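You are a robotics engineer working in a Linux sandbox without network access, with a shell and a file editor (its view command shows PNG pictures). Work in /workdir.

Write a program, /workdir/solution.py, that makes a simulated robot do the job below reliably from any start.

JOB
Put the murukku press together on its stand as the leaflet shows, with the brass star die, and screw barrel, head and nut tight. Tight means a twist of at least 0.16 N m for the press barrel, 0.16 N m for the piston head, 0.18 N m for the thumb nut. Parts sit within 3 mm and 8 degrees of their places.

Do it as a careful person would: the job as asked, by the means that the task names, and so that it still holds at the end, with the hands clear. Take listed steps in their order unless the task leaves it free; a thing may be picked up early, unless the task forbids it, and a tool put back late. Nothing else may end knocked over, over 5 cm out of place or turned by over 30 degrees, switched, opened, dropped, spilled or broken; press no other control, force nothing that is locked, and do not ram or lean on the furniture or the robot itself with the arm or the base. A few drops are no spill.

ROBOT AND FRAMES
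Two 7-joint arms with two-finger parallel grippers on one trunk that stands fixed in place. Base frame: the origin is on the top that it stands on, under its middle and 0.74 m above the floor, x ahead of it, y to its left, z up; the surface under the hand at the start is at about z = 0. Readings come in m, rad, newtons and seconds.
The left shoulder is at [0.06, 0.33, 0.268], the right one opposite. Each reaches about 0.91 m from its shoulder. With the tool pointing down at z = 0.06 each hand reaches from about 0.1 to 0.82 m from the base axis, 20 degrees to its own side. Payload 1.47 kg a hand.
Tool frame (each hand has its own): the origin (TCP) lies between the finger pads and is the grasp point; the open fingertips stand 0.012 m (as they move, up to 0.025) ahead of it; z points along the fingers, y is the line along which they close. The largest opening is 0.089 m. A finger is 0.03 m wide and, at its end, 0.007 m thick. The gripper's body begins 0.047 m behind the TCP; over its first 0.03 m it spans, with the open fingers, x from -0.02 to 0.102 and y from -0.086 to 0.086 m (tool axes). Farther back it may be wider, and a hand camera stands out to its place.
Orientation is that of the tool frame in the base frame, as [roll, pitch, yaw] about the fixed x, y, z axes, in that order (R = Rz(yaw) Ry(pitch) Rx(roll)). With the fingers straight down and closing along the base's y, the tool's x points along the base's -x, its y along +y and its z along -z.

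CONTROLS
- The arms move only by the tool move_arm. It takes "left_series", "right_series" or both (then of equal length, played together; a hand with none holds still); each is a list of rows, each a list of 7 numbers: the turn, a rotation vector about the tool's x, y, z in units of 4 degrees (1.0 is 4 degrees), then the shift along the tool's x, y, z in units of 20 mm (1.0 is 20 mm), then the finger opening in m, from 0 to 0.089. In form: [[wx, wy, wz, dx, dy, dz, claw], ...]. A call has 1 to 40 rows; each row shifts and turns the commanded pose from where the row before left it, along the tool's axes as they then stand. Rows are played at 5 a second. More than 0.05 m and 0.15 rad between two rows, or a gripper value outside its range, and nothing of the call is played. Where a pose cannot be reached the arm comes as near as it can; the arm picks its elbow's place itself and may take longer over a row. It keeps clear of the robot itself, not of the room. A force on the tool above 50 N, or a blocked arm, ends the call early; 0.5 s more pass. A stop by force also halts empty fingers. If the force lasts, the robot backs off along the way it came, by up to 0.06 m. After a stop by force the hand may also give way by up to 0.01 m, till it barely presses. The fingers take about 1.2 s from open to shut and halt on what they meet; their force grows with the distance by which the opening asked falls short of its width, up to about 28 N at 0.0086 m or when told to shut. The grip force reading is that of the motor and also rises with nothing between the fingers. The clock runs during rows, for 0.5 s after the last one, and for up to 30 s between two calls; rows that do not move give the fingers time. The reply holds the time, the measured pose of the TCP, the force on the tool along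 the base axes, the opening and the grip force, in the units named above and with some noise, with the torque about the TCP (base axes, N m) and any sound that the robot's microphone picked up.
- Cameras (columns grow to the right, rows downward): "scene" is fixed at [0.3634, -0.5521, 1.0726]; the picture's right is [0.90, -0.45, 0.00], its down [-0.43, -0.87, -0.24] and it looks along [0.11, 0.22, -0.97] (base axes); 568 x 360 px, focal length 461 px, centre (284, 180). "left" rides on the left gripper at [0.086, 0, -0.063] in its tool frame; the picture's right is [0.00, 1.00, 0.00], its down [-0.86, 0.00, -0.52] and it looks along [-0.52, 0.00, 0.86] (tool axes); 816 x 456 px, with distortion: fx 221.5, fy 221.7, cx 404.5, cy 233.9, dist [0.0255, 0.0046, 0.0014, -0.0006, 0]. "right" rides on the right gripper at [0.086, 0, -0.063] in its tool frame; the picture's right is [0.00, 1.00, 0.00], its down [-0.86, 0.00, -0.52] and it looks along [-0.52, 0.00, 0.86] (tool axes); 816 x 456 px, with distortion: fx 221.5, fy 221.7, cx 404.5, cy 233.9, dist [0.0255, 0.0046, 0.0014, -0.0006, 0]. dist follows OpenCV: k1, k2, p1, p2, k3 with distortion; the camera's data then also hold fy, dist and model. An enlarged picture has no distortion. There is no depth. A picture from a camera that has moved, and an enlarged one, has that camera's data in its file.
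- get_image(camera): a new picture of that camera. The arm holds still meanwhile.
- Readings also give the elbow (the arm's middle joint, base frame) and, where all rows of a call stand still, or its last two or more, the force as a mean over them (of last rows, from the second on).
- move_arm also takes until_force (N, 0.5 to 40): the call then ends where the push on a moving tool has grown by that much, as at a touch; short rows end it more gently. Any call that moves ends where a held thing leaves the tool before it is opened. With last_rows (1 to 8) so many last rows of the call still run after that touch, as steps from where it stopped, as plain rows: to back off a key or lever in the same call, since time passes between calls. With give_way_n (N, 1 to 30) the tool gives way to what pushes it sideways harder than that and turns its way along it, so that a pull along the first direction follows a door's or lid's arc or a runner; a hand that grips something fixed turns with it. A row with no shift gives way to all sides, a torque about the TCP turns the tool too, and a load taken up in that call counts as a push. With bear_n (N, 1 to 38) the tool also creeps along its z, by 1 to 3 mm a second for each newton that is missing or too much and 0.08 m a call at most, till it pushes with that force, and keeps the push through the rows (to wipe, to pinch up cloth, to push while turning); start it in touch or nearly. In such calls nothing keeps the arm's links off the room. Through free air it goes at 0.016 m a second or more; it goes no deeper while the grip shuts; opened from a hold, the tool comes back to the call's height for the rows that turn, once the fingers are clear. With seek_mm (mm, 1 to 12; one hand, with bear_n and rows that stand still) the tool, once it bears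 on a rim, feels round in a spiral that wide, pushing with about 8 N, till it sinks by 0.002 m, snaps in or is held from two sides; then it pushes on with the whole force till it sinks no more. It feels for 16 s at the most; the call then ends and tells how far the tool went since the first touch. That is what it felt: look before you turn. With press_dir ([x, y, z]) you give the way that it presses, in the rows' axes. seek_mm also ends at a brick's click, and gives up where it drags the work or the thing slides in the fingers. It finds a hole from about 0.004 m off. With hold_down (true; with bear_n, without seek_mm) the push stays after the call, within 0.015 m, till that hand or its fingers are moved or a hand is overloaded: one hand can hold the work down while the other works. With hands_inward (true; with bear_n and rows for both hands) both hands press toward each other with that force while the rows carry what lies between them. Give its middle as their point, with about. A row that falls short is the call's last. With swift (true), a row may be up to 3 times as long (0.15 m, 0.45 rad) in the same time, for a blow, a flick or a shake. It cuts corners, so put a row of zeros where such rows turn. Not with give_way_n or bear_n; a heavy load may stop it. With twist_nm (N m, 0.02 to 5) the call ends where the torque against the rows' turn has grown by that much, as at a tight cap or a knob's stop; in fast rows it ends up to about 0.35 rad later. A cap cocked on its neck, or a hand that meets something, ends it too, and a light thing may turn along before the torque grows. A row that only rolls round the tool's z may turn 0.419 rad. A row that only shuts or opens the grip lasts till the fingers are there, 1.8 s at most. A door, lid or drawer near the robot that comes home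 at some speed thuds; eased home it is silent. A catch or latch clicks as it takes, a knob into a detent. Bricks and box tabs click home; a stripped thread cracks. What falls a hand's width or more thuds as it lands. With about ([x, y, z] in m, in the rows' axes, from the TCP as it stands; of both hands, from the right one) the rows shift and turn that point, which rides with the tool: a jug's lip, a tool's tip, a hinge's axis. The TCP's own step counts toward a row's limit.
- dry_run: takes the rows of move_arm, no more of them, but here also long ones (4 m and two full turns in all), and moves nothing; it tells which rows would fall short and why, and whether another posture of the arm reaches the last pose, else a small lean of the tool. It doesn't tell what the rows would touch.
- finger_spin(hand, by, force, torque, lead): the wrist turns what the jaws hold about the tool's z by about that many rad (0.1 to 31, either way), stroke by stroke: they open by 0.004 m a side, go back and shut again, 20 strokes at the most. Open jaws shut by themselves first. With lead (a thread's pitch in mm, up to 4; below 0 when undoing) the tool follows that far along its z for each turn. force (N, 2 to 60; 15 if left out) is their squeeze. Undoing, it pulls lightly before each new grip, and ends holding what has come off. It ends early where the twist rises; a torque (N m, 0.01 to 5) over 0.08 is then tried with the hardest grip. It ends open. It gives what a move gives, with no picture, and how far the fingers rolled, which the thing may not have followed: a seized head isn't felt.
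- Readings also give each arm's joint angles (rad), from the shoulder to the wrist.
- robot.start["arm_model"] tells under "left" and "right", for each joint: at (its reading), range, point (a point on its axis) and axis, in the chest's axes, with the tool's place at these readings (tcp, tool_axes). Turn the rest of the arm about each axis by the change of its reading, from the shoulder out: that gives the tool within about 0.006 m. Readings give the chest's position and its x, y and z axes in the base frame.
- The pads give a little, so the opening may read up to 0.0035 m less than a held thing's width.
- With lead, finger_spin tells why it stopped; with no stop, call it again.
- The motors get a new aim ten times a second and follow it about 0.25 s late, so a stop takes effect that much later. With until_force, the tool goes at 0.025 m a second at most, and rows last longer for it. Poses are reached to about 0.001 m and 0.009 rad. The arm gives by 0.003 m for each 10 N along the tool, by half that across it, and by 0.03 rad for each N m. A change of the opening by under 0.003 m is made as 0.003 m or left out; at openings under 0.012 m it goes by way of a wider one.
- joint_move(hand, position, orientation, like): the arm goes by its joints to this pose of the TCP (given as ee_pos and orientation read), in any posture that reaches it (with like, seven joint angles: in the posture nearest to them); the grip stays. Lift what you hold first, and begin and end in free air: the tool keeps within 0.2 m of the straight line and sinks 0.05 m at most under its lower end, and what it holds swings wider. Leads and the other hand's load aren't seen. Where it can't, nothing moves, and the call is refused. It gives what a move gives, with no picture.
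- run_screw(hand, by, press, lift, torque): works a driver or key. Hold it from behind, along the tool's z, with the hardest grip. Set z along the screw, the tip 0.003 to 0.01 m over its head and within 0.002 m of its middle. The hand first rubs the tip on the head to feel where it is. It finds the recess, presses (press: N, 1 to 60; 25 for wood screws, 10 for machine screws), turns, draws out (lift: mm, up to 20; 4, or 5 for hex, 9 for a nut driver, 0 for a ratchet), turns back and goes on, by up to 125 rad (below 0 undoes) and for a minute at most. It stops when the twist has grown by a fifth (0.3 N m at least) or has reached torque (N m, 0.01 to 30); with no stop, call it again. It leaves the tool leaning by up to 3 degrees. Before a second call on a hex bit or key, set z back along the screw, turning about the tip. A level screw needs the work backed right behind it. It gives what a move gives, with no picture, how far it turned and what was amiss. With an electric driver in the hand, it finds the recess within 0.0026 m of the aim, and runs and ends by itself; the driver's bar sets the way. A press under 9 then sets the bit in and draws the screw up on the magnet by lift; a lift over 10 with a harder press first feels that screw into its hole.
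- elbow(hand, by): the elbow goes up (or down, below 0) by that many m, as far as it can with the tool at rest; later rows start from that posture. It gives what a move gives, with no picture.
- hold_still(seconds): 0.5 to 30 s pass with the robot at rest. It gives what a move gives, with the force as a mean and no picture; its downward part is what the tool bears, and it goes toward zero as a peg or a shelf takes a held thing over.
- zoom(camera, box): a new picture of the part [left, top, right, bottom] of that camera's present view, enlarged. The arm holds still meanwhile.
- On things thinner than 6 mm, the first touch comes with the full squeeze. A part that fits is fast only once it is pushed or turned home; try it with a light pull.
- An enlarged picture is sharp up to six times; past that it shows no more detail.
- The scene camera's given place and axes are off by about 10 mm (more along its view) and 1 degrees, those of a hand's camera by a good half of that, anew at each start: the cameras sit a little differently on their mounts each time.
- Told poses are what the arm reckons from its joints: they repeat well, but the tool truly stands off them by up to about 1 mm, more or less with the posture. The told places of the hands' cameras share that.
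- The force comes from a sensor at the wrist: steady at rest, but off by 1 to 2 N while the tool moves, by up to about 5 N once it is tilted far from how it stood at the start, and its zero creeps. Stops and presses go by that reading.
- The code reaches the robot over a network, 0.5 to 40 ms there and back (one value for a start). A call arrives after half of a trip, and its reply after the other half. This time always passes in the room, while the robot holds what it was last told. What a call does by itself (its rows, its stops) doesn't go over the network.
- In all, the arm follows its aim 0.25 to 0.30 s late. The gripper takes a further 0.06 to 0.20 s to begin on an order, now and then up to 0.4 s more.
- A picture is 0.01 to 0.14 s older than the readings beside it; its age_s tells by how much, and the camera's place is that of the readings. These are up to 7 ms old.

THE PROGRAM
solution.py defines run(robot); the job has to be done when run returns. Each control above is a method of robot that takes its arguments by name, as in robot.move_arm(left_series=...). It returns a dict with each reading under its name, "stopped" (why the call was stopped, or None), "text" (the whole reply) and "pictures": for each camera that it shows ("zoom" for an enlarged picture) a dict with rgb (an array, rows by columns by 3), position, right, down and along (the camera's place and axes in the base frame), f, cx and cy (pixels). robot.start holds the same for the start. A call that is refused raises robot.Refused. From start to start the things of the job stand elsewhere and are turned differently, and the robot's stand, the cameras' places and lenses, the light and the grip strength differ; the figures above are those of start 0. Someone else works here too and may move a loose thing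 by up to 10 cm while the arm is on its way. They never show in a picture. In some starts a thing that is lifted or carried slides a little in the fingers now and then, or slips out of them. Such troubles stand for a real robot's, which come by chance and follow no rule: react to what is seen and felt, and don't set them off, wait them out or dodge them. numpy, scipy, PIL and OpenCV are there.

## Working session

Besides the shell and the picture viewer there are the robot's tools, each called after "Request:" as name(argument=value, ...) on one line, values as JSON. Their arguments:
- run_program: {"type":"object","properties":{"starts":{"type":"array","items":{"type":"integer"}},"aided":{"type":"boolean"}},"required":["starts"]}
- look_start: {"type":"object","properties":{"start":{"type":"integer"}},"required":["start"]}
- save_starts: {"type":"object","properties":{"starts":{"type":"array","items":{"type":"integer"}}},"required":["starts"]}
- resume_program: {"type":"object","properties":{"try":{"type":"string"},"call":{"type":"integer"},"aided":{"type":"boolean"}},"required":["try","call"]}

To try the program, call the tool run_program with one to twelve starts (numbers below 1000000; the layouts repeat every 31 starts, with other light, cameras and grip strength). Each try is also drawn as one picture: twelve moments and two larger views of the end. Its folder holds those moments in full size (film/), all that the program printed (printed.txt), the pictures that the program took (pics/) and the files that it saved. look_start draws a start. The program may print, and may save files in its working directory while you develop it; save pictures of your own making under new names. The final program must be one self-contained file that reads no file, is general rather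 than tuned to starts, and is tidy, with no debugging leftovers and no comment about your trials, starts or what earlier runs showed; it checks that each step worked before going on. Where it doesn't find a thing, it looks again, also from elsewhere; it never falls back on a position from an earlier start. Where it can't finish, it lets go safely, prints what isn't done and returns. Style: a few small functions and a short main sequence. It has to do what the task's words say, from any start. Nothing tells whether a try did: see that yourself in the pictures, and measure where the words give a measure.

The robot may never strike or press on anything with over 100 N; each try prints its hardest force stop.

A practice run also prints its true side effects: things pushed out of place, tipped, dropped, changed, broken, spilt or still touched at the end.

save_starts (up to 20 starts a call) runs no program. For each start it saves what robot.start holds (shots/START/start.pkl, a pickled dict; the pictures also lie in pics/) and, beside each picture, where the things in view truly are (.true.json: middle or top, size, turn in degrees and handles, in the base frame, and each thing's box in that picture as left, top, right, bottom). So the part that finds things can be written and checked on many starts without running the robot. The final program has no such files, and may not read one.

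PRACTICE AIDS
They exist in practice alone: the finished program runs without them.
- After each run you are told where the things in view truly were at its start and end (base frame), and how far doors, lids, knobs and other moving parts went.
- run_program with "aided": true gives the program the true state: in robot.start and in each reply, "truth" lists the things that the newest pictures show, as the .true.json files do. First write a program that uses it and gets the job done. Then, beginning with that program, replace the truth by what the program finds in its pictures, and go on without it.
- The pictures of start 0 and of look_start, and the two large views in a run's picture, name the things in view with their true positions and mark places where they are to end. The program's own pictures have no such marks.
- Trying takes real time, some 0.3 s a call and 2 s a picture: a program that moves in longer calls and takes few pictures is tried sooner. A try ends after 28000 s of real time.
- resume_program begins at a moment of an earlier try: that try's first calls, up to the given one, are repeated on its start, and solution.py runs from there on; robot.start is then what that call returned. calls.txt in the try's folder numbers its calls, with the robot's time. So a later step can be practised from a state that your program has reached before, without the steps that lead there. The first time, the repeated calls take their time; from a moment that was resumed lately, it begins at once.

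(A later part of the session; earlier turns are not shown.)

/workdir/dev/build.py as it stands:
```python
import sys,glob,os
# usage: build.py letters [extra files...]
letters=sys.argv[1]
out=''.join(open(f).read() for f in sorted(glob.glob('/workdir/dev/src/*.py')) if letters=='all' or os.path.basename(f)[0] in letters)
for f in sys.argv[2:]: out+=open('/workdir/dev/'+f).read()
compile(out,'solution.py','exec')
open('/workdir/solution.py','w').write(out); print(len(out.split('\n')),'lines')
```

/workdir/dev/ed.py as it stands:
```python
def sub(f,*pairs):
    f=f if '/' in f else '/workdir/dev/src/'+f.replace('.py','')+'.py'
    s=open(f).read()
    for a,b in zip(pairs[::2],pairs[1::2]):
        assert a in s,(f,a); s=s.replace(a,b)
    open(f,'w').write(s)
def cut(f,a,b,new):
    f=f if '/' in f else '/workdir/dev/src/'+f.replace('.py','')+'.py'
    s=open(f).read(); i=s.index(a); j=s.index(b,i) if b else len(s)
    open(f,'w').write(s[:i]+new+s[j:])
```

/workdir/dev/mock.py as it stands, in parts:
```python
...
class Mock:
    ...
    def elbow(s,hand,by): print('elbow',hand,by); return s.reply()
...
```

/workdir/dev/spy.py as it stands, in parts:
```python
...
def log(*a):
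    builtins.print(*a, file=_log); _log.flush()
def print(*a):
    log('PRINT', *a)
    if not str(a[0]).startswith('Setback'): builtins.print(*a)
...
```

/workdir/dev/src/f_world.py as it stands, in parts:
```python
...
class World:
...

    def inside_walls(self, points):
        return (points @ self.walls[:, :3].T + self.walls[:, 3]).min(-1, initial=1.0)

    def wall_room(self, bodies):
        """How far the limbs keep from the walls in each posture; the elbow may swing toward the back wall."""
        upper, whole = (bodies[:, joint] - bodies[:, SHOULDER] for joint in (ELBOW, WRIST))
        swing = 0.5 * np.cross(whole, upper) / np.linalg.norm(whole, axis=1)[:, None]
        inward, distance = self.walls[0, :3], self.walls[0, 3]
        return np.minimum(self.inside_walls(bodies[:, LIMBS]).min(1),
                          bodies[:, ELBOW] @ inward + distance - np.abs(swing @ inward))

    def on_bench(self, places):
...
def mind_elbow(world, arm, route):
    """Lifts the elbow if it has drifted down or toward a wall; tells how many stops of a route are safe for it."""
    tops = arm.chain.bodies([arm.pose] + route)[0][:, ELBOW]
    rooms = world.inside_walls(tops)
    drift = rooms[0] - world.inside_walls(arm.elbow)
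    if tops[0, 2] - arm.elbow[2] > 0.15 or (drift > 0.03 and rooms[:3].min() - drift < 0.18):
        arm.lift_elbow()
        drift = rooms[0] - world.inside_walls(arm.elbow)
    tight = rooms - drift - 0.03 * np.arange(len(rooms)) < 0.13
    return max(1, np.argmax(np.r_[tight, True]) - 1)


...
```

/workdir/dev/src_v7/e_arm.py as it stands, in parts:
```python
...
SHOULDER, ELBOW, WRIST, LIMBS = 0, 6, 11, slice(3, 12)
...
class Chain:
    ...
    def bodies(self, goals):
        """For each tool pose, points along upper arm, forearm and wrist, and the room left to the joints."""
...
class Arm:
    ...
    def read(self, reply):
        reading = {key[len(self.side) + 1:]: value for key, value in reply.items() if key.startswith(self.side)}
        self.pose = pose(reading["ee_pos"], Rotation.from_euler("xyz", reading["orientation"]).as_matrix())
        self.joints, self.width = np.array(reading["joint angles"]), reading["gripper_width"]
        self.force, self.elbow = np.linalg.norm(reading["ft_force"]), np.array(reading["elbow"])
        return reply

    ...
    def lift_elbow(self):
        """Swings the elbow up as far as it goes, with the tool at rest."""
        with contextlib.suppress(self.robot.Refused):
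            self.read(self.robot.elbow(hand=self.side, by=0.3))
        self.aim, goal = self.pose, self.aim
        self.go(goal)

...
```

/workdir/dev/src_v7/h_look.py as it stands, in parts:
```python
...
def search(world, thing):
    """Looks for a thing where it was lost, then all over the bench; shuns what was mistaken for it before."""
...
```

Request:
run_program(starts=[112,143,8,11,20,21,29,26], aided=true)

```text
start 112: the program ran to its end; ended at 582 s after 444 calls; force stops 0; side effects: none; picture: runs/052_start112/film.png
truly, at the start (base frame, m): press stand middle [0.484, -0.339, 0.011], turned -157.0 degrees; die ring middle [0.357, -0.128, 0.02], turned -10.0 degrees; star die middle [0.219, -0.142, 0.022], turned -29.0 degrees; crank middle [0.565, -0.473, 0.035], turned -1.0 degrees; washer middle [0.704, -0.543, 0.023], turned -44.0 degrees; press barrel middle [0.251, -0.019, 0.037], turned -67.0 degrees; piston head middle [0.836, -0.492, 0.03], turned -50.0 degrees; thumb nut middle [0.714, -0.464, 0.019], turned -63.0 degrees; ribbon die middle [0.289, -0.181, 0.022], turned -29.0 degrees; die board middle [0.243, -0.098, 0.011], turned -29.0 degrees; murukku press leaflet middle [0.667, -0.104, 0.133], turned -46.0 degrees; sev die middle [0.149, -0.103, 0.022], turned -29.0 degrees; crank board middle [0.699, -0.462, 0.011], turned -44.0 degrees
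truly, at the end (base frame, m): press stand middle [0.484, -0.339, 0.011], turned -157.0 degrees; die ring middle [0.357, -0.128, 0.02], turned -10.0 degrees; star die middle [0.219, -0.142, 0.022], turned -29.0 degrees; crank middle [0.565, -0.473, 0.035], turned -1.0 degrees; washer middle [0.704, -0.543, 0.023], turned -44.0 degrees; press barrel middle [0.251, -0.019, 0.037], turned -67.0 degrees; piston head middle [0.836, -0.492, 0.03], turned -50.0 degrees; thumb nut middle [0.714, -0.464, 0.019], turned -63.0 degrees

start 143: the program ran to its end; ended at 383 s after 286 calls; force stops 0; side effects: none; picture: runs/052_start143/film.png
truly, at the start (base frame, m): press stand middle [0.484, -0.339, 0.011], turned -157.0 degrees; die ring middle [0.357, -0.128, 0.02], turned -10.0 degrees; star die middle [0.219, -0.142, 0.022], turned -29.0 degrees; crank middle [0.565, -0.473, 0.035], turned -1.0 degrees; washer middle [0.704, -0.543, 0.023], turned -44.0 degrees; press barrel middle [0.251, -0.019, 0.037], turned -67.0 degrees; piston head middle [0.836, -0.492, 0.03], turned -50.0 degrees; thumb nut middle [0.713, -0.464, 0.019], turned -63.0 degrees; murukku press leaflet middle [0.667, -0.104, 0.133], turned -46.0 degrees; ribbon die middle [0.289, -0.181, 0.022], turned -29.0 degrees; die board middle [0.243, -0.099, 0.011], turned -29.0 degrees; sev die middle [0.149, -0.103, 0.022], turned -29.0 degrees
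truly, at the end (base frame, m): press stand middle [0.484, -0.339, 0.011], turned -157.0 degrees; die ring middle [0.357, -0.128, 0.02], turned -10.0 degrees; star die middle [0.219, -0.142, 0.022], turned -29.0 degrees; crank middle [0.565, -0.473, 0.035], turned -1.0 degrees; washer middle [0.704, -0.543, 0.023], turned -44.0 degrees; press barrel middle [0.251, -0.019, 0.037], turned -67.0 degrees; piston head middle [0.836, -0.492, 0.03], turned -50.0 degrees; thumb nut middle [0.713, -0.464, 0.019], turned -63.0 degrees

start 8: the program ran to its end; ended at 367 s after 326 calls; force stops 0; side effects: none; picture: runs/052_start8/film.png
truly, at the start (base frame, m): press stand middle [0.431, -0.338, 0.011], turned -15.0 degrees; die ring middle [0.201, 0.046, 0.02], turned 147.0 degrees; star die middle [0.19, -0.11, 0.022], turned -52.0 degrees; crank middle [0.834, -0.521, 0.031], turned -36.0 degrees; washer middle [0.705, -0.559, 0.023], turned -40.0 degrees; press barrel middle [0.379, -0.144, 0.034], turned -60.0 degrees; piston head middle [0.653, -0.407, 0.04], turned 29.0 degrees; thumb nut middle [0.644, -0.486, 0.019], turned 131.0 degrees; murukku press leaflet middle [0.597, -0.044, 0.133], turned -42.0 degrees; ribbon die middle [0.239, -0.173, 0.022], turned -52.0 degrees; die board middle [0.229, -0.079, 0.011], turned -52.0 degrees; sev die middle [0.14, -0.047, 0.022], turned -52.0 degrees
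truly, at the end (base frame, m): press stand middle [0.431, -0.338, 0.011], turned -15.0 degrees; die ring middle [0.201, 0.046, 0.02], turned 147.0 degrees; star die middle [0.19, -0.11, 0.022], turned -52.0 degrees; crank middle [0.834, -0.521, 0.031], turned -36.0 degrees; washer middle [0.705, -0.559, 0.023], turned -40.0 degrees; press barrel middle [0.379, -0.144, 0.034], turned -60.0 degrees; piston head middle [0.653, -0.407, 0.04], turned 29.0 degrees; thumb nut middle [0.644, -0.486, 0.019], turned 131.0 degrees; sev die middle [0.14, -0.047, 0.022], turned -52.0 degrees

start 11: the program ran to its end; ended at 453 s after 461 calls; force stops 0; side effects: none; picture: runs/052_start11/film.png
truly, at the start (base frame, m): press stand middle [0.33, 0.184, 0.011], turned 172.0 degrees; die ring middle [0.549, 0.24, 0.018], turned -77.0 degrees; star die middle [0.54, 0.403, 0.022], turned -123.0 degrees; crank middle [0.156, 0.071, 0.035], turned -3.0 degrees; washer middle [0.085, -0.071, 0.023], turned -135.0 degrees; press barrel middle [0.662, 0.366, 0.037], turned 161.0 degrees; piston head middle [0.364, 0.108, 0.028], turned 23.0 degrees; thumb nut middle [0.1, -0.181, 0.007], turned 38.0 degrees; murukku press leaflet middle [0.535, -0.017, 0.133], turned -137.0 degrees; ribbon die middle [0.497, 0.336, 0.022], turned -123.0 degrees; sev die middle [0.583, 0.471, 0.022], turned -123.0 degrees; die board middle [0.582, 0.376, 0.011], turned -123.0 degrees; crank board middle [0.166, -0.067, 0.011], turned -135.0 degrees
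truly, at the end (base frame, m): press stand middle [0.33, 0.184, 0.011], turned 172.0 degrees; die ring middle [0.549, 0.24, 0.018], turned -77.0 degrees; star die middle [0.54, 0.403, 0.022], turned -123.0 degrees; crank middle [0.156, 0.071, 0.035], turned -3.0 degrees; washer middle [0.085, -0.071, 0.023], turned -135.0 degrees; press barrel middle [0.662, 0.366, 0.037], turned 161.0 degrees; piston head middle [0.364, 0.108, 0.028], turned 23.0 degrees; thumb nut middle [0.1, -0.181, 0.007], turned 38.0 degrees; crank board middle [0.166, -0.067, 0.011], turned -135.0 degrees; murukku press leaflet middle [0.535, -0.017, 0.133], turned -137.0 degrees; ribbon die middle [0.497, 0.336, 0.022], turned -123.0 degrees

start 20: the program ran to its end; ended at 490 s after 419 calls; force stops 0; side effects: none; picture: runs/052_start20/film.png
truly, at the start (base frame, m): press stand middle [0.314, 0.121, 0.011], turned 150.0 degrees; die ring middle [0.515, 0.338, 0.02], turned 141.0 degrees; star die middle [0.519, 0.425, 0.022], turned -163.0 degrees; crank middle [0.13, -0.084, 0.035], turned -144.0 degrees; washer middle [0.081, -0.066, 0.023], turned -135.0 degrees; press barrel middle [0.629, 0.342, 0.037], turned -21.0 degrees; piston head middle [0.264, -0.068, 0.04], turned -153.0 degrees; thumb nut middle [0.127, -0.183, 0.019], turned -105.0 degrees; murukku press leaflet middle [0.534, -0.01, 0.133], turned -135.0 degrees; ribbon die middle [0.443, 0.401, 0.022], turned -163.0 degrees; die board middle [0.534, 0.378, 0.011], turned -163.0 degrees; sev die middle [0.596, 0.449, 0.022], turned -163.0 degrees; crank board middle [0.162, -0.063, 0.011], turned -135.0 degrees
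truly, at the end (base frame, m): press stand middle [0.314, 0.121, 0.011], turned 150.0 degrees; die ring middle [0.515, 0.338, 0.02], turned 141.0 degrees; star die middle [0.519, 0.425, 0.022], turned -163.0 degrees; crank middle [0.13, -0.084, 0.035], turned -144.0 degrees; washer middle [0.081, -0.066, 0.023], turned -135.0 degrees; press barrel middle [0.629, 0.342, 0.037], turned -21.0 degrees; piston head middle [0.264, -0.068, 0.04], turned -153.0 degrees; thumb nut middle [0.127, -0.183, 0.019], turned -105.0 degrees; murukku press leaflet middle [0.534, -0.01, 0.133], turned -135.0 degrees; crank board middle [0.162, -0.063, 0.011], turned -135.0 degrees

start 21: the program ran to its end; ended at 378 s after 295 calls; force stops 0; side effects: none; picture: runs/052_start21/film.png
truly, at the start (base frame, m): press stand middle [0.41, -0.227, 0.011], turned -98.0 degrees; die ring middle [0.313, -0.047, 0.02], turned -43.0 degrees; star die middle [0.173, -0.011, 0.022], turned -45.0 degrees; crank middle [0.727, -0.477, 0.035], turned 62.0 degrees; washer middle [0.63, -0.49, 0.023], turned -51.0 degrees; press barrel middle [0.273, 0.099, 0.037], turned -109.0 degrees; piston head middle [0.534, -0.374, 0.04], turned -24.0 degrees; thumb nut middle [0.692, -0.379, 0.019], turned 21.0 degrees; murukku press leaflet middle [0.584, -0.029, 0.133], turned -46.0 degrees; ribbon die middle [0.23, -0.067, 0.022], turned -45.0 degrees; die board middle [0.209, 0.025, 0.011], turned -45.0 degrees; crank board middle [0.634, -0.408, 0.011], turned -51.0 degrees
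truly, at the end (base frame, m): press stand middle [0.41, -0.227, 0.011], turned -98.0 degrees; die ring middle [0.313, -0.047, 0.02], turned -43.0 degrees; star die middle [0.173, -0.011, 0.022], turned -45.0 degrees; crank middle [0.727, -0.477, 0.035], turned 62.0 degrees; washer middle [0.63, -0.49, 0.023], turned -51.0 degrees; press barrel middle [0.273, 0.099, 0.037], turned -109.0 degrees; piston head middle [0.534, -0.374, 0.04], turned -24.0 degrees; thumb nut middle [0.692, -0.379, 0.019], turned 21.0 degrees; die board middle [0.209, 0.025, 0.011], turned -45.0 degrees; sev die middle [0.117, 0.046, 0.022], turned -45.0 degrees; ribbon die middle [0.23, -0.067, 0.022], turned -45.0 degrees; murukku press leaflet middle [0.584, -0.029, 0.133], turned -46.0 degrees

start 29: the program ran to its end; ended at 478 s after 411 calls; force stops 0; side effects: none; picture: runs/052_start29/film.png
truly, at the start (base frame, m): press stand middle [0.477, -0.246, 0.011], turned 73.0 degrees; die ring middle [0.402, -0.016, 0.018], turned -40.0 degrees; star die middle [0.23, 0.0, 0.022], turned -46.0 degrees; crank middle [0.656, -0.312, 0.035], turned 54.0 degrees; washer middle [0.711, -0.483, 0.023], turned -34.0 degrees; press barrel middle [0.297, 0.135, 0.037], turned -123.0 degrees; piston head middle [0.708, -0.376, 0.04], turned -135.0 degrees; thumb nut middle [0.822, -0.398, 0.019], turned 170.0 degrees; murukku press leaflet middle [0.676, -0.051, 0.133], turned -47.0 degrees; ribbon die middle [0.285, -0.057, 0.022], turned -46.0 degrees; die board middle [0.266, 0.035, 0.011], turned -46.0 degrees; crank board middle [0.693, -0.404, 0.011], turned -34.0 degrees; sev die middle [0.174, 0.058, 0.022], turned -46.0 degrees
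truly, at the end (base frame, m): press stand middle [0.477, -0.246, 0.011], turned 73.0 degrees; die ring middle [0.402, -0.016, 0.018], turned -40.0 degrees; star die middle [0.23, 0.0, 0.022], turned -46.0 degrees; crank middle [0.656, -0.312, 0.035], turned 54.0 degrees; washer middle [0.711, -0.483, 0.023], turned -34.0 degrees; press barrel middle [0.297, 0.135, 0.037], turned -123.0 degrees; piston head middle [0.708, -0.376, 0.04], turned -135.0 degrees; thumb nut middle [0.822, -0.398, 0.019], turned 170.0 degrees; murukku press leaflet middle [0.676, -0.051, 0.133], turned -47.0 degrees; die board middle [0.266, 0.035, 0.011], turned -46.0 degrees; ribbon die middle [0.285, -0.057, 0.022], turned -46.0 degrees; sev die middle [0.174, 0.058, 0.022], turned -46.0 degrees

start 26: the program ran to its end; ended at 446 s after 338 calls; force stops 0; side effects: none; picture: runs/052_start26/film.png
truly, at the start (base frame, m): press stand middle [0.41, -0.198, 0.011], turned -134.0 degrees; die ring middle [0.372, -0.072, 0.02], turned 65.0 degrees; star die middle [0.222, -0.051, 0.022], turned -55.0 degrees; crank middle [0.755, -0.47, 0.035], turned -20.0 degrees; washer middle [0.665, -0.507, 0.023], turned -53.0 degrees; press barrel middle [0.34, 0.017, 0.037], turned -157.0 degrees; piston head middle [0.668, -0.389, 0.04], turned 102.0 degrees; thumb nut middle [0.616, -0.322, 0.013], turned -151.0 degrees; ribbon die middle [0.267, -0.116, 0.022], turned -55.0 degrees; die board middle [0.263, -0.022, 0.011], turned -55.0 degrees; murukku press leaflet middle [0.653, -0.065, 0.133], turned -44.0 degrees; sev die middle [0.176, 0.015, 0.022], turned -55.0 degrees; crank board middle [0.674, -0.426, 0.011], turned -53.0 degrees
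truly, at the end (base frame, m): press stand middle [0.41, -0.198, 0.011], turned -134.0 degrees; die ring middle [0.372, -0.072, 0.02], turned 65.0 degrees; star die middle [0.222, -0.051, 0.022], turned -55.0 degrees; crank middle [0.755, -0.47, 0.035], turned -20.0 degrees; washer middle [0.665, -0.507, 0.023], turned -53.0 degrees; press barrel middle [0.34, 0.017, 0.037], turned -157.0 degrees; piston head middle [0.668, -0.389, 0.04], turned 102.0 degrees; thumb nut middle [0.616, -0.322, 0.013], turned -151.0 degrees; die board middle [0.263, -0.022, 0.011], turned -55.0 degrees; ribbon die middle [0.267, -0.116, 0.022], turned -55.0 degrees; sev die middle [0.176, 0.015, 0.022], turned -55.0 degrees; murukku press leaflet middle [0.653, -0.065, 0.133], turned -44.0 degrees
```

```bash
cd /workdir; for d in runs/052_*; do python - $d <<'E'
import sys,re,numpy as np
t=open(sys.argv[1]+'/log.txt').read()
R=np.array([[float(x) for x in m.split()] for m in re.findall(r'ELB \d+ real \[([^\]]*)\]',t)]); T=np.array([[float(x) for x in m.split()] for m in re.findall(r'top \[([^\]]*)\]',t)])
d=0.1-R[:,1]; dt=0.1-T[:,1]; i=d.argmin()
print(sys.argv[1][5:],'n',len(d),'min %.3f (top there %.3f) p2 %.3f mintop %.3f'%(d.min(),dt[i],np.percentile(d,2),dt.min()),'lifts',t.count(' elbow '),'ok',t.count('TRAVEL True'),'no',t.count('TRAVEL False'),re.findall(r'TROUBLE (.{60})',t)[:3])
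E
done
```

```text
052_start11 n 267 min 0.114 (top there 0.171) p2 0.134 mintop 0.163 lifts 24 ok 30 no 28 []
052_start112 n 366 min 0.091 (top there 0.076) p2 0.109 mintop 0.076 lifts 19 ok 49 no 10 []
052_start143 n 216 min 0.102 (top there 0.217) p2 0.131 mintop 0.115 lifts 7 ok 42 no 18 []
052_start20 n 334 min 0.190 (top there 0.204) p2 0.201 mintop 0.187 lifts 3 ok 50 no 10 []
052_start21 n 216 min 0.098 (top there 0.095) p2 0.104 mintop 0.091 lifts 7 ok 38 no 22 []
052_start26 n 278 min 0.072 (top there 0.258) p2 0.103 mintop 0.100 lifts 18 ok 40 no 20 []
052_start29 n 318 min 0.113 (top there 0.189) p2 0.121 mintop 0.078 lifts 13 ok 47 no 13 []
052_start8 n 173 min 0.131 (top there 0.177) p2 0.140 mintop 0.172 lifts 15 ok 29 no 31 []
```

```bash
cd /workdir; for d in runs/043_* runs/052_*; do echo $d $(grep TRAVEL $d/log.txt | awk '{printf "%s", ($2=="True")?"+":"-"}'); done; for s in 26 143; do grep -v -e 'dry' runs/052_start$s/log.txt | awk '/^ELB/{print; next} /#/{sub(/ f=.*q=/," q="); print substr($0,1,130); next} {print}' > /tmp/l.txt; python - <<'E'
import re
L=open('/tmp/l.txt').read().split('\n')
best=max((float(re.search(r'real \[\s*\S+\s+(\S+)',l).group(1)),i) for i,l in enumerate(L) if l.startswith('ELB'))[1]
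print('\n'.join(re.sub(' +',' ',l) for l in L[best-7:best+3])); print()
E
done
```

```text
runs/043_start48 +++++++++++++-+++++++++++++++++++++++++++++++
runs/043_start50 ++++---++++++++++++++++--+-++++++++++++++-+++
runs/043_start55 +++++++++++++++++++++++++++++++++++++++++++++
runs/043_start57 +-+++-+++++++++++-++++-+---+--+--+--+--+-----
runs/043_start63 ++-+++-++++-+++-+++++++++--++++-+-+++++++++++
runs/043_start65 +++++++++-+++++++++++++++++++++++++++++++++++
runs/043_start66 +++++++++++++++++++++++++++-+++++++++++-+++++
runs/043_start82 +++++--+++++++++--++-++++++++++++++++++++-+++
runs/052_start11 +++++-+-+-+++-++-+++-+++-++-+---+++-++----------+---+--++-
runs/052_start112 ++++++++++-++-++-++--+-++++++++++++++++++++++-+++++-+--++++
runs/052_start143 ++-++++++++++++-+-++++++-++++++-++++++-++++---++++-+--------
runs/052_start20 +++++-+--++++++-+--++++++-+++++++++++++++++-++-+++++++++++-+
runs/052_start21 +-++-++-+--+++++-+--++-++-+++++--+-+++-+-++++++---+-++-++-+-
runs/052_start26 +++--+++++++++-+-+-+++-++--+-++-+-++----+--++--+++++++++++-+
runs/052_start29 +-++-+--++-+-++--+++++++++-++++++++--++++--+++++++++++++++++
runs/052_start8 +-++++++++-++-++++-------------++-------+-++++---++++-+--++-
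 #290 move_a l {'n': 3} t=378 p=[0.2564 0.0848 0.2424] tilt=1.7 yaw=123 q=[ 1.6 -0.7 -0.6 2.5 -0.3 1.3 0.2] 
ELB 3 real [-0.7851 -0.0202 0.5228] top [-0.8109 -0.1399 0.545 ] room 0.120
 #291 move_a l {'n': 1} t=379 p=[0.2565 0.0854 0.2437] tilt=1.7 yaw=122 q=[ 1.6 -0.7 -0.6 2.5 -0.3 1.3 0.2] 
ELB 1 real [-0.7859 -0.0193 0.5232] top [-0.8115 -0.14 0.5448] room 0.119
 #292 move_a l {'n': 3} t=380 p=[0.2626 0.1122 0.2535] tilt=1.4 yaw=106 q=[ 1.6 -0.8 -0.6 2.5 -0.4 1.3 -0. ] 
ELB 3 real [-0.8012 0.006 0.5021] top [-0.831 -0.1473 0.5365] room 0.094
 #293 move_a l {'n': 3} t=382 p=[0.2681 0.1399 0.2633] tilt=1.1 yaw=91 q=[ 1.6 -0.9 -0.7 2.5 -0.5 1.5 -0.3] 
ELB 3 real [-0.8135 0.0282 0.48 ] top [-0.846 -0.1582 0.5286] room 0.072
 #294 elbow l {'by': 0.3} t=383 p=[0.2682 0.1398 0.2635] tilt=1.1 yaw=90 q=[ 1. -0.7 -0.2 2.5 -0.1 1.3 -0.7] left hand out of 
 #295 move_a l {'n': 1} t=384 p=[0.2685 0.1387 0.2625] tilt=0.6 yaw=91 q=[ 1. -0.7 -0.2 2.5 -0.1 1.3 -0.7] 

 #98 move_a l {'n': 3} t=124 p=[ 0.1202 -0.0147 0.268 ] tilt=19.6 yaw=124 q=[ 1.5 -0.5 -0.3 2.4 0.2 1.1 0.2] 
ELB 3 real [-0.7947 -0.0626 0.5469] top [-0.8126 -0.1039 0.5504] room 0.163
 #99 move_a l {'n': 3} t=126 p=[ 0.1283 -0.0103 0.2717] tilt=23.2 yaw=108 q=[ 1.6 -0.6 -0.4 2.5 0.2 1.1 -0.1] 
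ELB 3 real [-0.7981 -0.0442 0.5409] top [-0.8224 -0.1071 0.5475] room 0.144
 #100 move_a l {'n': 3} t=127 p=[ 0.1364 -0.0061 0.275 ] tilt=26.8 yaw=91 q=[ 1.6 -0.6 -0.4 2.5 0.2 1.1 -0.4] 
ELB 3 real [-0.8028 -0.0258 0.532 ] top [-0.8318 -0.1115 0.5445] room 0.126
 #101 move_a l {'n': 3} t=128 p=[ 0.145 -0.0015 0.2783] tilt=30.4 yaw=75 q=[ 1.7 -0.7 -0.5 2.5 0.2 1. -0.6] the left forear
ELB 3 real [-0.8061 -0.0019 0.5202] top [-0.8406 -0.1171 0.5414] room 0.102
 #102 elbow l {'by': 0.3} t=129 p=[ 0.145 -0.0013 0.2783] tilt=30.3 yaw=75 q=[ 1.3 -0.6 -0.3 2.5 0.4 1.1 -0.8] left hand out
 #103 move_a l {'n': 1} t=130 p=[ 0.144 -0.001 0.2794] tilt=30.3 yaw=75 q=[ 1.4 -0.6 -0.3 2.5 0.4 1.1 -0.8] 
```

```bash
cd /workdir; grep -o -h 'the \(left\|right\) \(forearm\|upper\|elbow\|wrist\).\{0,120\}' runs/052_*/log.txt runs/046_*/log.txt | sort | uniq -c; grep -c -e 'forearm' runs/052_*/log.txt | tr '\n' ' '; echo; grep -h ' dry ' runs/052_start8/log.txt | cut -c1-250 | sed 's/^ *#[0-9]* //' | sed 's/[0-9.]\+/N/g' | sort | uniq -c | sort -rn | head -4; grep -c ' dry ' runs/052_*/log.txt | tr '\n' ' '
```

```text
      1 the left forearm leant on something, up to 28 N
      1 the left forearm leant on something, up to 30 N
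runs/052_start11/log.txt:0 runs/052_start112/log.txt:0 runs/052_start143/log.txt:2 runs/052_start20/log.txt:0 runs/052_start21/log.txt:0 runs/052_start26/log.txt:0 runs/052_start29/log.txt:0 runs/052_start8/log.txt:0 
     38 dry left left hand would fall short: row N, N, N, N, N, N, N, N, N (row N: the arm would meet the other arm; short by N m and N rad; another posture of the arm reaches the last pose)
      7 dry left left hand would fall short: row N, N, N, N, N, N, N, N, N, N (row N: the arm would meet the other arm; short by N m and N rad; another posture of the arm reaches the last pose)
      7 dry left left hand would fall short: row N, N, N, N, N, N, N, N (row N: the arm would meet the robot's body; short by N m and N rad; another posture of the arm reaches the last pose)
      7 dry left left hand would fall short: row N, N, N, N, N, N, N, N (row N: the arm would meet the other arm; short by N m and N rad; another posture of the arm reaches the last pose)
runs/052_start11/log.txt:131 runs/052_start112/log.txt:5 runs/052_start143/log.txt:14 runs/052_start20/log.txt:30 runs/052_start21/log.txt:27 runs/052_start26/log.txt:0 runs/052_start29/log.txt:31 runs/052_start8/log.txt:100 
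```

```bash
cd /workdir; python - <<'E'
import sys; sys.path.insert(0,'dev')
from ed import *
sub('f_world','''    def inside_walls(self, points):
        return (points @ self.walls[:, :3].T + self.walls[:, 3]).min(-1, initial=1.0)
''','''    def to_walls(self, points):
        return points @ self.walls[:, :3].T + self.walls[:, 3]

    def inside_walls(self, points):
        return self.to_walls(points).min(-1, initial=1.0)
''','''        inward, distance = self.walls[0, :3], self.walls[0, 3]
        return np.minimum(self.inside_walls(bodies[:, LIMBS]).min(1),
                          bodies[:, ELBOW] @ inward + distance - np.abs(swing @ inward))
''','''        return np.minimum(self.inside_walls(bodies[:, LIMBS]).min(1),
                          self.to_walls(bodies[:, ELBOW])[:, 0] - np.abs(swing @ self.walls[0, :3]))
''','''    rooms = world.inside_walls(tops)
    drift = rooms[0] - world.inside_walls(arm.elbow)
    if tops[0, 2] - arm.elbow[2] > 0.15 or (drift > 0.03 and rooms[:3].min() - drift < 0.18):
        arm.lift_elbow()
        drift = rooms[0] - world.inside_walls(arm.elbow)
    tight = rooms - drift - 0.03 * np.arange(len(rooms)) < 0.13
''','''    rooms = world.to_walls(tops)
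    drift = rooms[0] - world.to_walls(arm.elbow)
    if tops[0, 2] - arm.elbow[2] > 0.15 or ((drift > 0.03) & (rooms[:3] - drift < 0.18)).any():
        arm.lift_elbow()
        drift = rooms[0] - world.to_walls(arm.elbow)
    tight = (rooms - drift).min(1) - 0.03 * np.arange(len(rooms)) < 0.13
''')
E
python dev/build.py all spy.py x11.py; cat > dev/t57.py <<'E'
import sys,re,numpy as np,glob
for dd in sorted(glob.glob('/workdir/runs/%s_*'%sys.argv[1])):
    t=open(dd+'/log.txt').read()
    R=np.array([[float(x) for x in m.split()] for m in re.findall(r'ELB \d+ real \[([^\]]*)\]',t)]); T=np.array([[float(x) for x in m.split()] for m in re.findall(r'top \[([^\]]*)\]',t)])
    d=0.1-R[:,1]; dt=0.1-T[:,1]; i=d.argmin(); k=(dt-d>0.02)
    print(dd[14:],'n',len(d),'min %.3f (top %.3f) min drifted %.3f'%(d.min(),dt[i],d[k].min(initial=1)),'lifts',t.count(' elbow '),'ok',t.count('TRAVEL True'),'no',t.count('TRAVEL False'),re.findall(r'TROUBLE (.{60})',t)[:3],re.findall('leant on.{0,25}',t))
E
```

```text
2216 lines
```

Request:
run_program(starts=[143,26,29,11], aided=true)

```text
start 143: the program ran to its end; ended at 411 s after 332 calls; force stops 0; side effects: none; picture: runs/053_start143/film.png
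truly, at the start (base frame, m): press stand middle [0.484, -0.339, 0.011], turned -157.0 degrees; die ring middle [0.357, -0.128, 0.02], turned -10.0 degrees; star die middle [0.219, -0.142, 0.022], turned -29.0 degrees; crank middle [0.565, -0.473, 0.035], turned -1.0 degrees; washer middle [0.704, -0.543, 0.023], turned -44.0 degrees; press barrel middle [0.251, -0.019, 0.037], turned -67.0 degrees; piston head middle [0.836, -0.492, 0.03], turned -50.0 degrees; thumb nut middle [0.713, -0.464, 0.019], turned -63.0 degrees; murukku press leaflet middle [0.667, -0.104, 0.133], turned -46.0 degrees; ribbon die middle [0.289, -0.181, 0.022], turned -29.0 degrees; die board middle [0.243, -0.099, 0.011], turned -29.0 degrees; sev die middle [0.149, -0.103, 0.022], turned -29.0 degrees
truly, at the end (base frame, m): press stand middle [0.484, -0.339, 0.011], turned -157.0 degrees; die ring middle [0.357, -0.128, 0.02], turned -10.0 degrees; star die middle [0.219, -0.142, 0.022], turned -29.0 degrees; crank middle [0.565, -0.473, 0.035], turned -1.0 degrees; washer middle [0.704, -0.543, 0.023], turned -44.0 degrees; press barrel middle [0.251, -0.019, 0.037], turned -67.0 degrees; piston head middle [0.836, -0.492, 0.03], turned -50.0 degrees; thumb nut middle [0.713, -0.464, 0.019], turned -63.0 degrees; ribbon die middle [0.289, -0.181, 0.022], turned -29.0 degrees; die board middle [0.243, -0.099, 0.011], turned -29.0 degrees; sev die middle [0.149, -0.103, 0.022], turned -29.0 degrees; murukku press leaflet middle [0.667, -0.104, 0.133], turned -46.0 degrees

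start 26: the program ran to its end; ended at 443 s after 361 calls; force stops 0; side effects: none; picture: runs/053_start26/film.png
truly, at the start (base frame, m): press stand middle [0.41, -0.198, 0.011], turned -134.0 degrees; die ring middle [0.372, -0.072, 0.02], turned 65.0 degrees; star die middle [0.222, -0.051, 0.022], turned -55.0 degrees; crank middle [0.755, -0.47, 0.035], turned -20.0 degrees; washer middle [0.665, -0.507, 0.023], turned -53.0 degrees; press barrel middle [0.34, 0.017, 0.037], turned -157.0 degrees; piston head middle [0.668, -0.389, 0.04], turned 102.0 degrees; thumb nut middle [0.616, -0.322, 0.013], turned -151.0 degrees; ribbon die middle [0.267, -0.116, 0.022], turned -55.0 degrees; die board middle [0.263, -0.022, 0.011], turned -55.0 degrees; murukku press leaflet middle [0.653, -0.065, 0.133], turned -44.0 degrees; sev die middle [0.176, 0.015, 0.022], turned -55.0 degrees; crank board middle [0.674, -0.426, 0.011], turned -53.0 degrees
truly, at the end (base frame, m): press stand middle [0.41, -0.198, 0.011], turned -134.0 degrees; die ring middle [0.372, -0.072, 0.02], turned 65.0 degrees; star die middle [0.222, -0.051, 0.022], turned -55.0 degrees; crank middle [0.755, -0.47, 0.035], turned -20.0 degrees; washer middle [0.665, -0.507, 0.023], turned -53.0 degrees; press barrel middle [0.34, 0.017, 0.037], turned -157.0 degrees; piston head middle [0.668, -0.389, 0.04], turned 102.0 degrees; thumb nut middle [0.616, -0.322, 0.013], turned -151.0 degrees; die board middle [0.263, -0.022, 0.011], turned -55.0 degrees; ribbon die middle [0.267, -0.116, 0.022], turned -55.0 degrees; sev die middle [0.176, 0.015, 0.022], turned -55.0 degrees; murukku press leaflet middle [0.653, -0.065, 0.133], turned -44.0 degrees

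start 29: the program ran to its end; ended at 475 s after 427 calls; force stops 0; side effects: none; picture: runs/053_start29/film.png
truly, at the start (base frame, m): press stand middle [0.477, -0.246, 0.011], turned 73.0 degrees; die ring middle [0.402, -0.016, 0.018], turned -40.0 degrees; star die middle [0.23, 0.0, 0.022], turned -46.0 degrees; crank middle [0.656, -0.312, 0.035], turned 54.0 degrees; washer middle [0.711, -0.483, 0.023], turned -34.0 degrees; press barrel middle [0.297, 0.135, 0.037], turned -123.0 degrees; piston head middle [0.708, -0.376, 0.04], turned -135.0 degrees; thumb nut middle [0.822, -0.398, 0.019], turned 170.0 degrees; murukku press leaflet middle [0.676, -0.051, 0.133], turned -47.0 degrees; ribbon die middle [0.285, -0.057, 0.022], turned -46.0 degrees; die board middle [0.266, 0.035, 0.011], turned -46.0 degrees; crank board middle [0.693, -0.404, 0.011], turned -34.0 degrees; sev die middle [0.174, 0.058, 0.022], turned -46.0 degrees
truly, at the end (base frame, m): press stand middle [0.477, -0.246, 0.011], turned 73.0 degrees; die ring middle [0.402, -0.016, 0.018], turned -40.0 degrees; star die middle [0.23, 0.0, 0.022], turned -46.0 degrees; crank middle [0.656, -0.312, 0.035], turned 54.0 degrees; washer middle [0.711, -0.483, 0.023], turned -34.0 degrees; press barrel middle [0.297, 0.135, 0.037], turned -123.0 degrees; piston head middle [0.708, -0.376, 0.04], turned -135.0 degrees; thumb nut middle [0.822, -0.398, 0.019], turned 170.0 degrees; murukku press leaflet middle [0.676, -0.051, 0.133], turned -47.0 degrees; die board middle [0.266, 0.035, 0.011], turned -46.0 degrees; ribbon die middle [0.285, -0.057, 0.022], turned -46.0 degrees; sev die middle [0.174, 0.058, 0.022], turned -46.0 degrees

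start 11: the program ran to its end; ended at 442 s after 466 calls; force stops 0; side effects: none; picture: runs/053_start11/film.png
truly, at the start (base frame, m): press stand middle [0.33, 0.184, 0.011], turned 172.0 degrees; die ring middle [0.549, 0.24, 0.018], turned -77.0 degrees; star die middle [0.54, 0.403, 0.022], turned -123.0 degrees; crank middle [0.156, 0.071, 0.035], turned -3.0 degrees; washer middle [0.085, -0.071, 0.023], turned -135.0 degrees; press barrel middle [0.662, 0.366, 0.037], turned 161.0 degrees; piston head middle [0.364, 0.108, 0.028], turned 23.0 degrees; thumb nut middle [0.1, -0.181, 0.007], turned 38.0 degrees; murukku press leaflet middle [0.535, -0.017, 0.133], turned -137.0 degrees; ribbon die middle [0.497, 0.336, 0.022], turned -123.0 degrees; sev die middle [0.583, 0.471, 0.022], turned -123.0 degrees; die board middle [0.582, 0.376, 0.011], turned -123.0 degrees; crank board middle [0.166, -0.067, 0.011], turned -135.0 degrees
truly, at the end (base frame, m): press stand middle [0.33, 0.184, 0.011], turned 172.0 degrees; die ring middle [0.549, 0.24, 0.018], turned -77.0 degrees; star die middle [0.54, 0.403, 0.022], turned -123.0 degrees; crank middle [0.156, 0.071, 0.035], turned -3.0 degrees; washer middle [0.085, -0.071, 0.023], turned -135.0 degrees; press barrel middle [0.662, 0.366, 0.037], turned 161.0 degrees; piston head middle [0.364, 0.108, 0.028], turned 23.0 degrees; thumb nut middle [0.1, -0.181, 0.007], turned 38.0 degrees; crank board middle [0.166, -0.067, 0.011], turned -135.0 degrees
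```

```bash
cd /workdir; python dev/t57.py 053
```

```text
053_start11 n 285 min 0.168 (top 0.208) min drifted 0.168 lifts 16 ok 37 no 22 [] []
053_start143 n 249 min 0.149 (top 0.216) min drifted 0.149 lifts 16 ok 49 no 11 [] []
053_start26 n 291 min 0.078 (top 0.145) min drifted 0.078 lifts 28 ok 40 no 20 [] []
053_start29 n 333 min 0.079 (top 0.077) min drifted 0.105 lifts 14 ok 47 no 13 [] []
```

```bash
cd /workdir; for s in 26; do grep -v -e 'dry' runs/053_start$s/log.txt | awk '/^ELB/{print; next} /#/{sub(/ f=.*q=/," q="); print substr($0,1,120); next} {print}' > /tmp/l.txt; python - <<'E'
import re
L=open('/tmp/l.txt').read().split('\n')
best=max((float(re.search(r'real \[\s*\S+\s+(\S+)',l).group(1)),i) for i,l in enumerate(L) if l.startswith('ELB'))[1]
print('\n'.join(re.sub(' +',' ',l) for l in L[best-10:best+3])); print()
E
done
```

```text
ELB 1 real [-0.7173 -0.0738 0.5559] top [-0.6885 -0.0779 0.5566] room 0.174
 #194 move_a l {'n': 2} t=230 p=[-0.144 0.1597 0.3798] tilt=12.4 yaw=171 q=[ 2.3 -0.5 0.1 2. 0. 1.8 2.2] 
ELB 2 real [-0.7102 -0.0527 0.549 ] top [-0.6923 -0.054 0.5498] room 0.153
 #195 move_a l {'n': 2} t=231 p=[-0.0883 0.1733 0.3803] tilt=18.2 yaw=162 q=[ 2.3 -0.6 -0. 2.1 -0. 1.9 2. ] 
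ELB 2 real [-0.7031 -0.0329 0.542 ] top [-0.705 -0.0326 0.5418] room 0.133
 #196 move_a l {'n': 2} t=232 p=[-0.0328 0.187 0.3807] tilt=24.9 yaw=153 q=[ 2.4 -0.6 -0.1 2.1 -0. 2.1 1.8] 
ELB 2 real [-0.6933 -0.0158 0.5339] top [-0.7289 -0.0213 0.5354] room 0.116
 #197 move_a l {'n': 2} t=233 p=[0.0228 0.2015 0.3796] tilt=31.2 yaw=141 q=[ 2.4 -0.7 -0.3 2.2 -0.1 2.2 1.5] 
ELB 2 real [-0.6817 0.0039 0.5231] top [-0.7621 -0.0222 0.5304] room 0.096
 #198 move_a l {'n': 2} t=234 p=[0.0781 0.2143 0.3808] tilt=37.6 yaw=128 q=[ 2.4 -0.8 -0.5 2.2 -0.1 2.3 1.3] 
ELB 2 real [-0.6673 0.0217 0.5092] top [-0.7915 -0.0453 0.5322] room 0.078
 #199 elbow l {'by': 0.3} t=235 p=[0.0777 0.2141 0.3807] tilt=37.7 yaw=128 q=[ 2.1 -0.7 -0.3 2.2 -0.1 2.3 1.1] left 
 #200 move_a l {'n': 1} t=236 p=[0.0777 0.2142 0.3796] tilt=37.8 yaw=127 q=[ 2.1 -0.7 -0.3 2.2 -0.1 2.3 1.1] 
```

```bash
cd /workdir; python - <<'E'
import sys; sys.path.insert(0,'dev')
from ed import *
sub('f_world','((drift > 0.03) & (rooms[:3] - drift < 0.18)).any()','((drift > 0.015) & (rooms[:3] - 3 * drift < 0.1)).any()')
E
python dev/build.py all spy.py x5.py x7.py; cat dev/dr.sh
```

```text
2289 lines
#!/bin/bash
# compact story of a run
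/workdir/dev/lg.sh "$1" "${2:-STEP -1}" "${3:-^END}" 200 | grep -e '^DROPPED' -e '^PRINT' -e '^====' -e '^END' -e '^> shove' -e '^> coax' -e '= inspect' -e '= identify.*False' -e '^> search' -e '^> pick' -e 'Error' | grep -v 'held thing left the tool [0-9]' | sed 's/PRINT Setback://; s/==== STEP/STEP/; s/ = inspect/ insp/; s/ yaw [-0-9.]*//; s/ = identify \(.*\) False.*/ noid/; s/^> //; s/ stand \[.*//; s/ real.*//; s/\(0\.[0-9][0-9][0-9]\)[0-9]/\1/g; s/0\././g; s/ True//; s/, / /g' | awk '{printf "%s%s", (/^DROP|^STEP/?"\n":"; "), $0}' | sed 's/\(; *noid\)\{3,\}/; noid+/g; s/; pick [a-z ]* \(l\|r\)[a-z]*/; P\1/g; s/search [a-z ]*;/S;/g' | cut -c1-${4:-600}; echo
```

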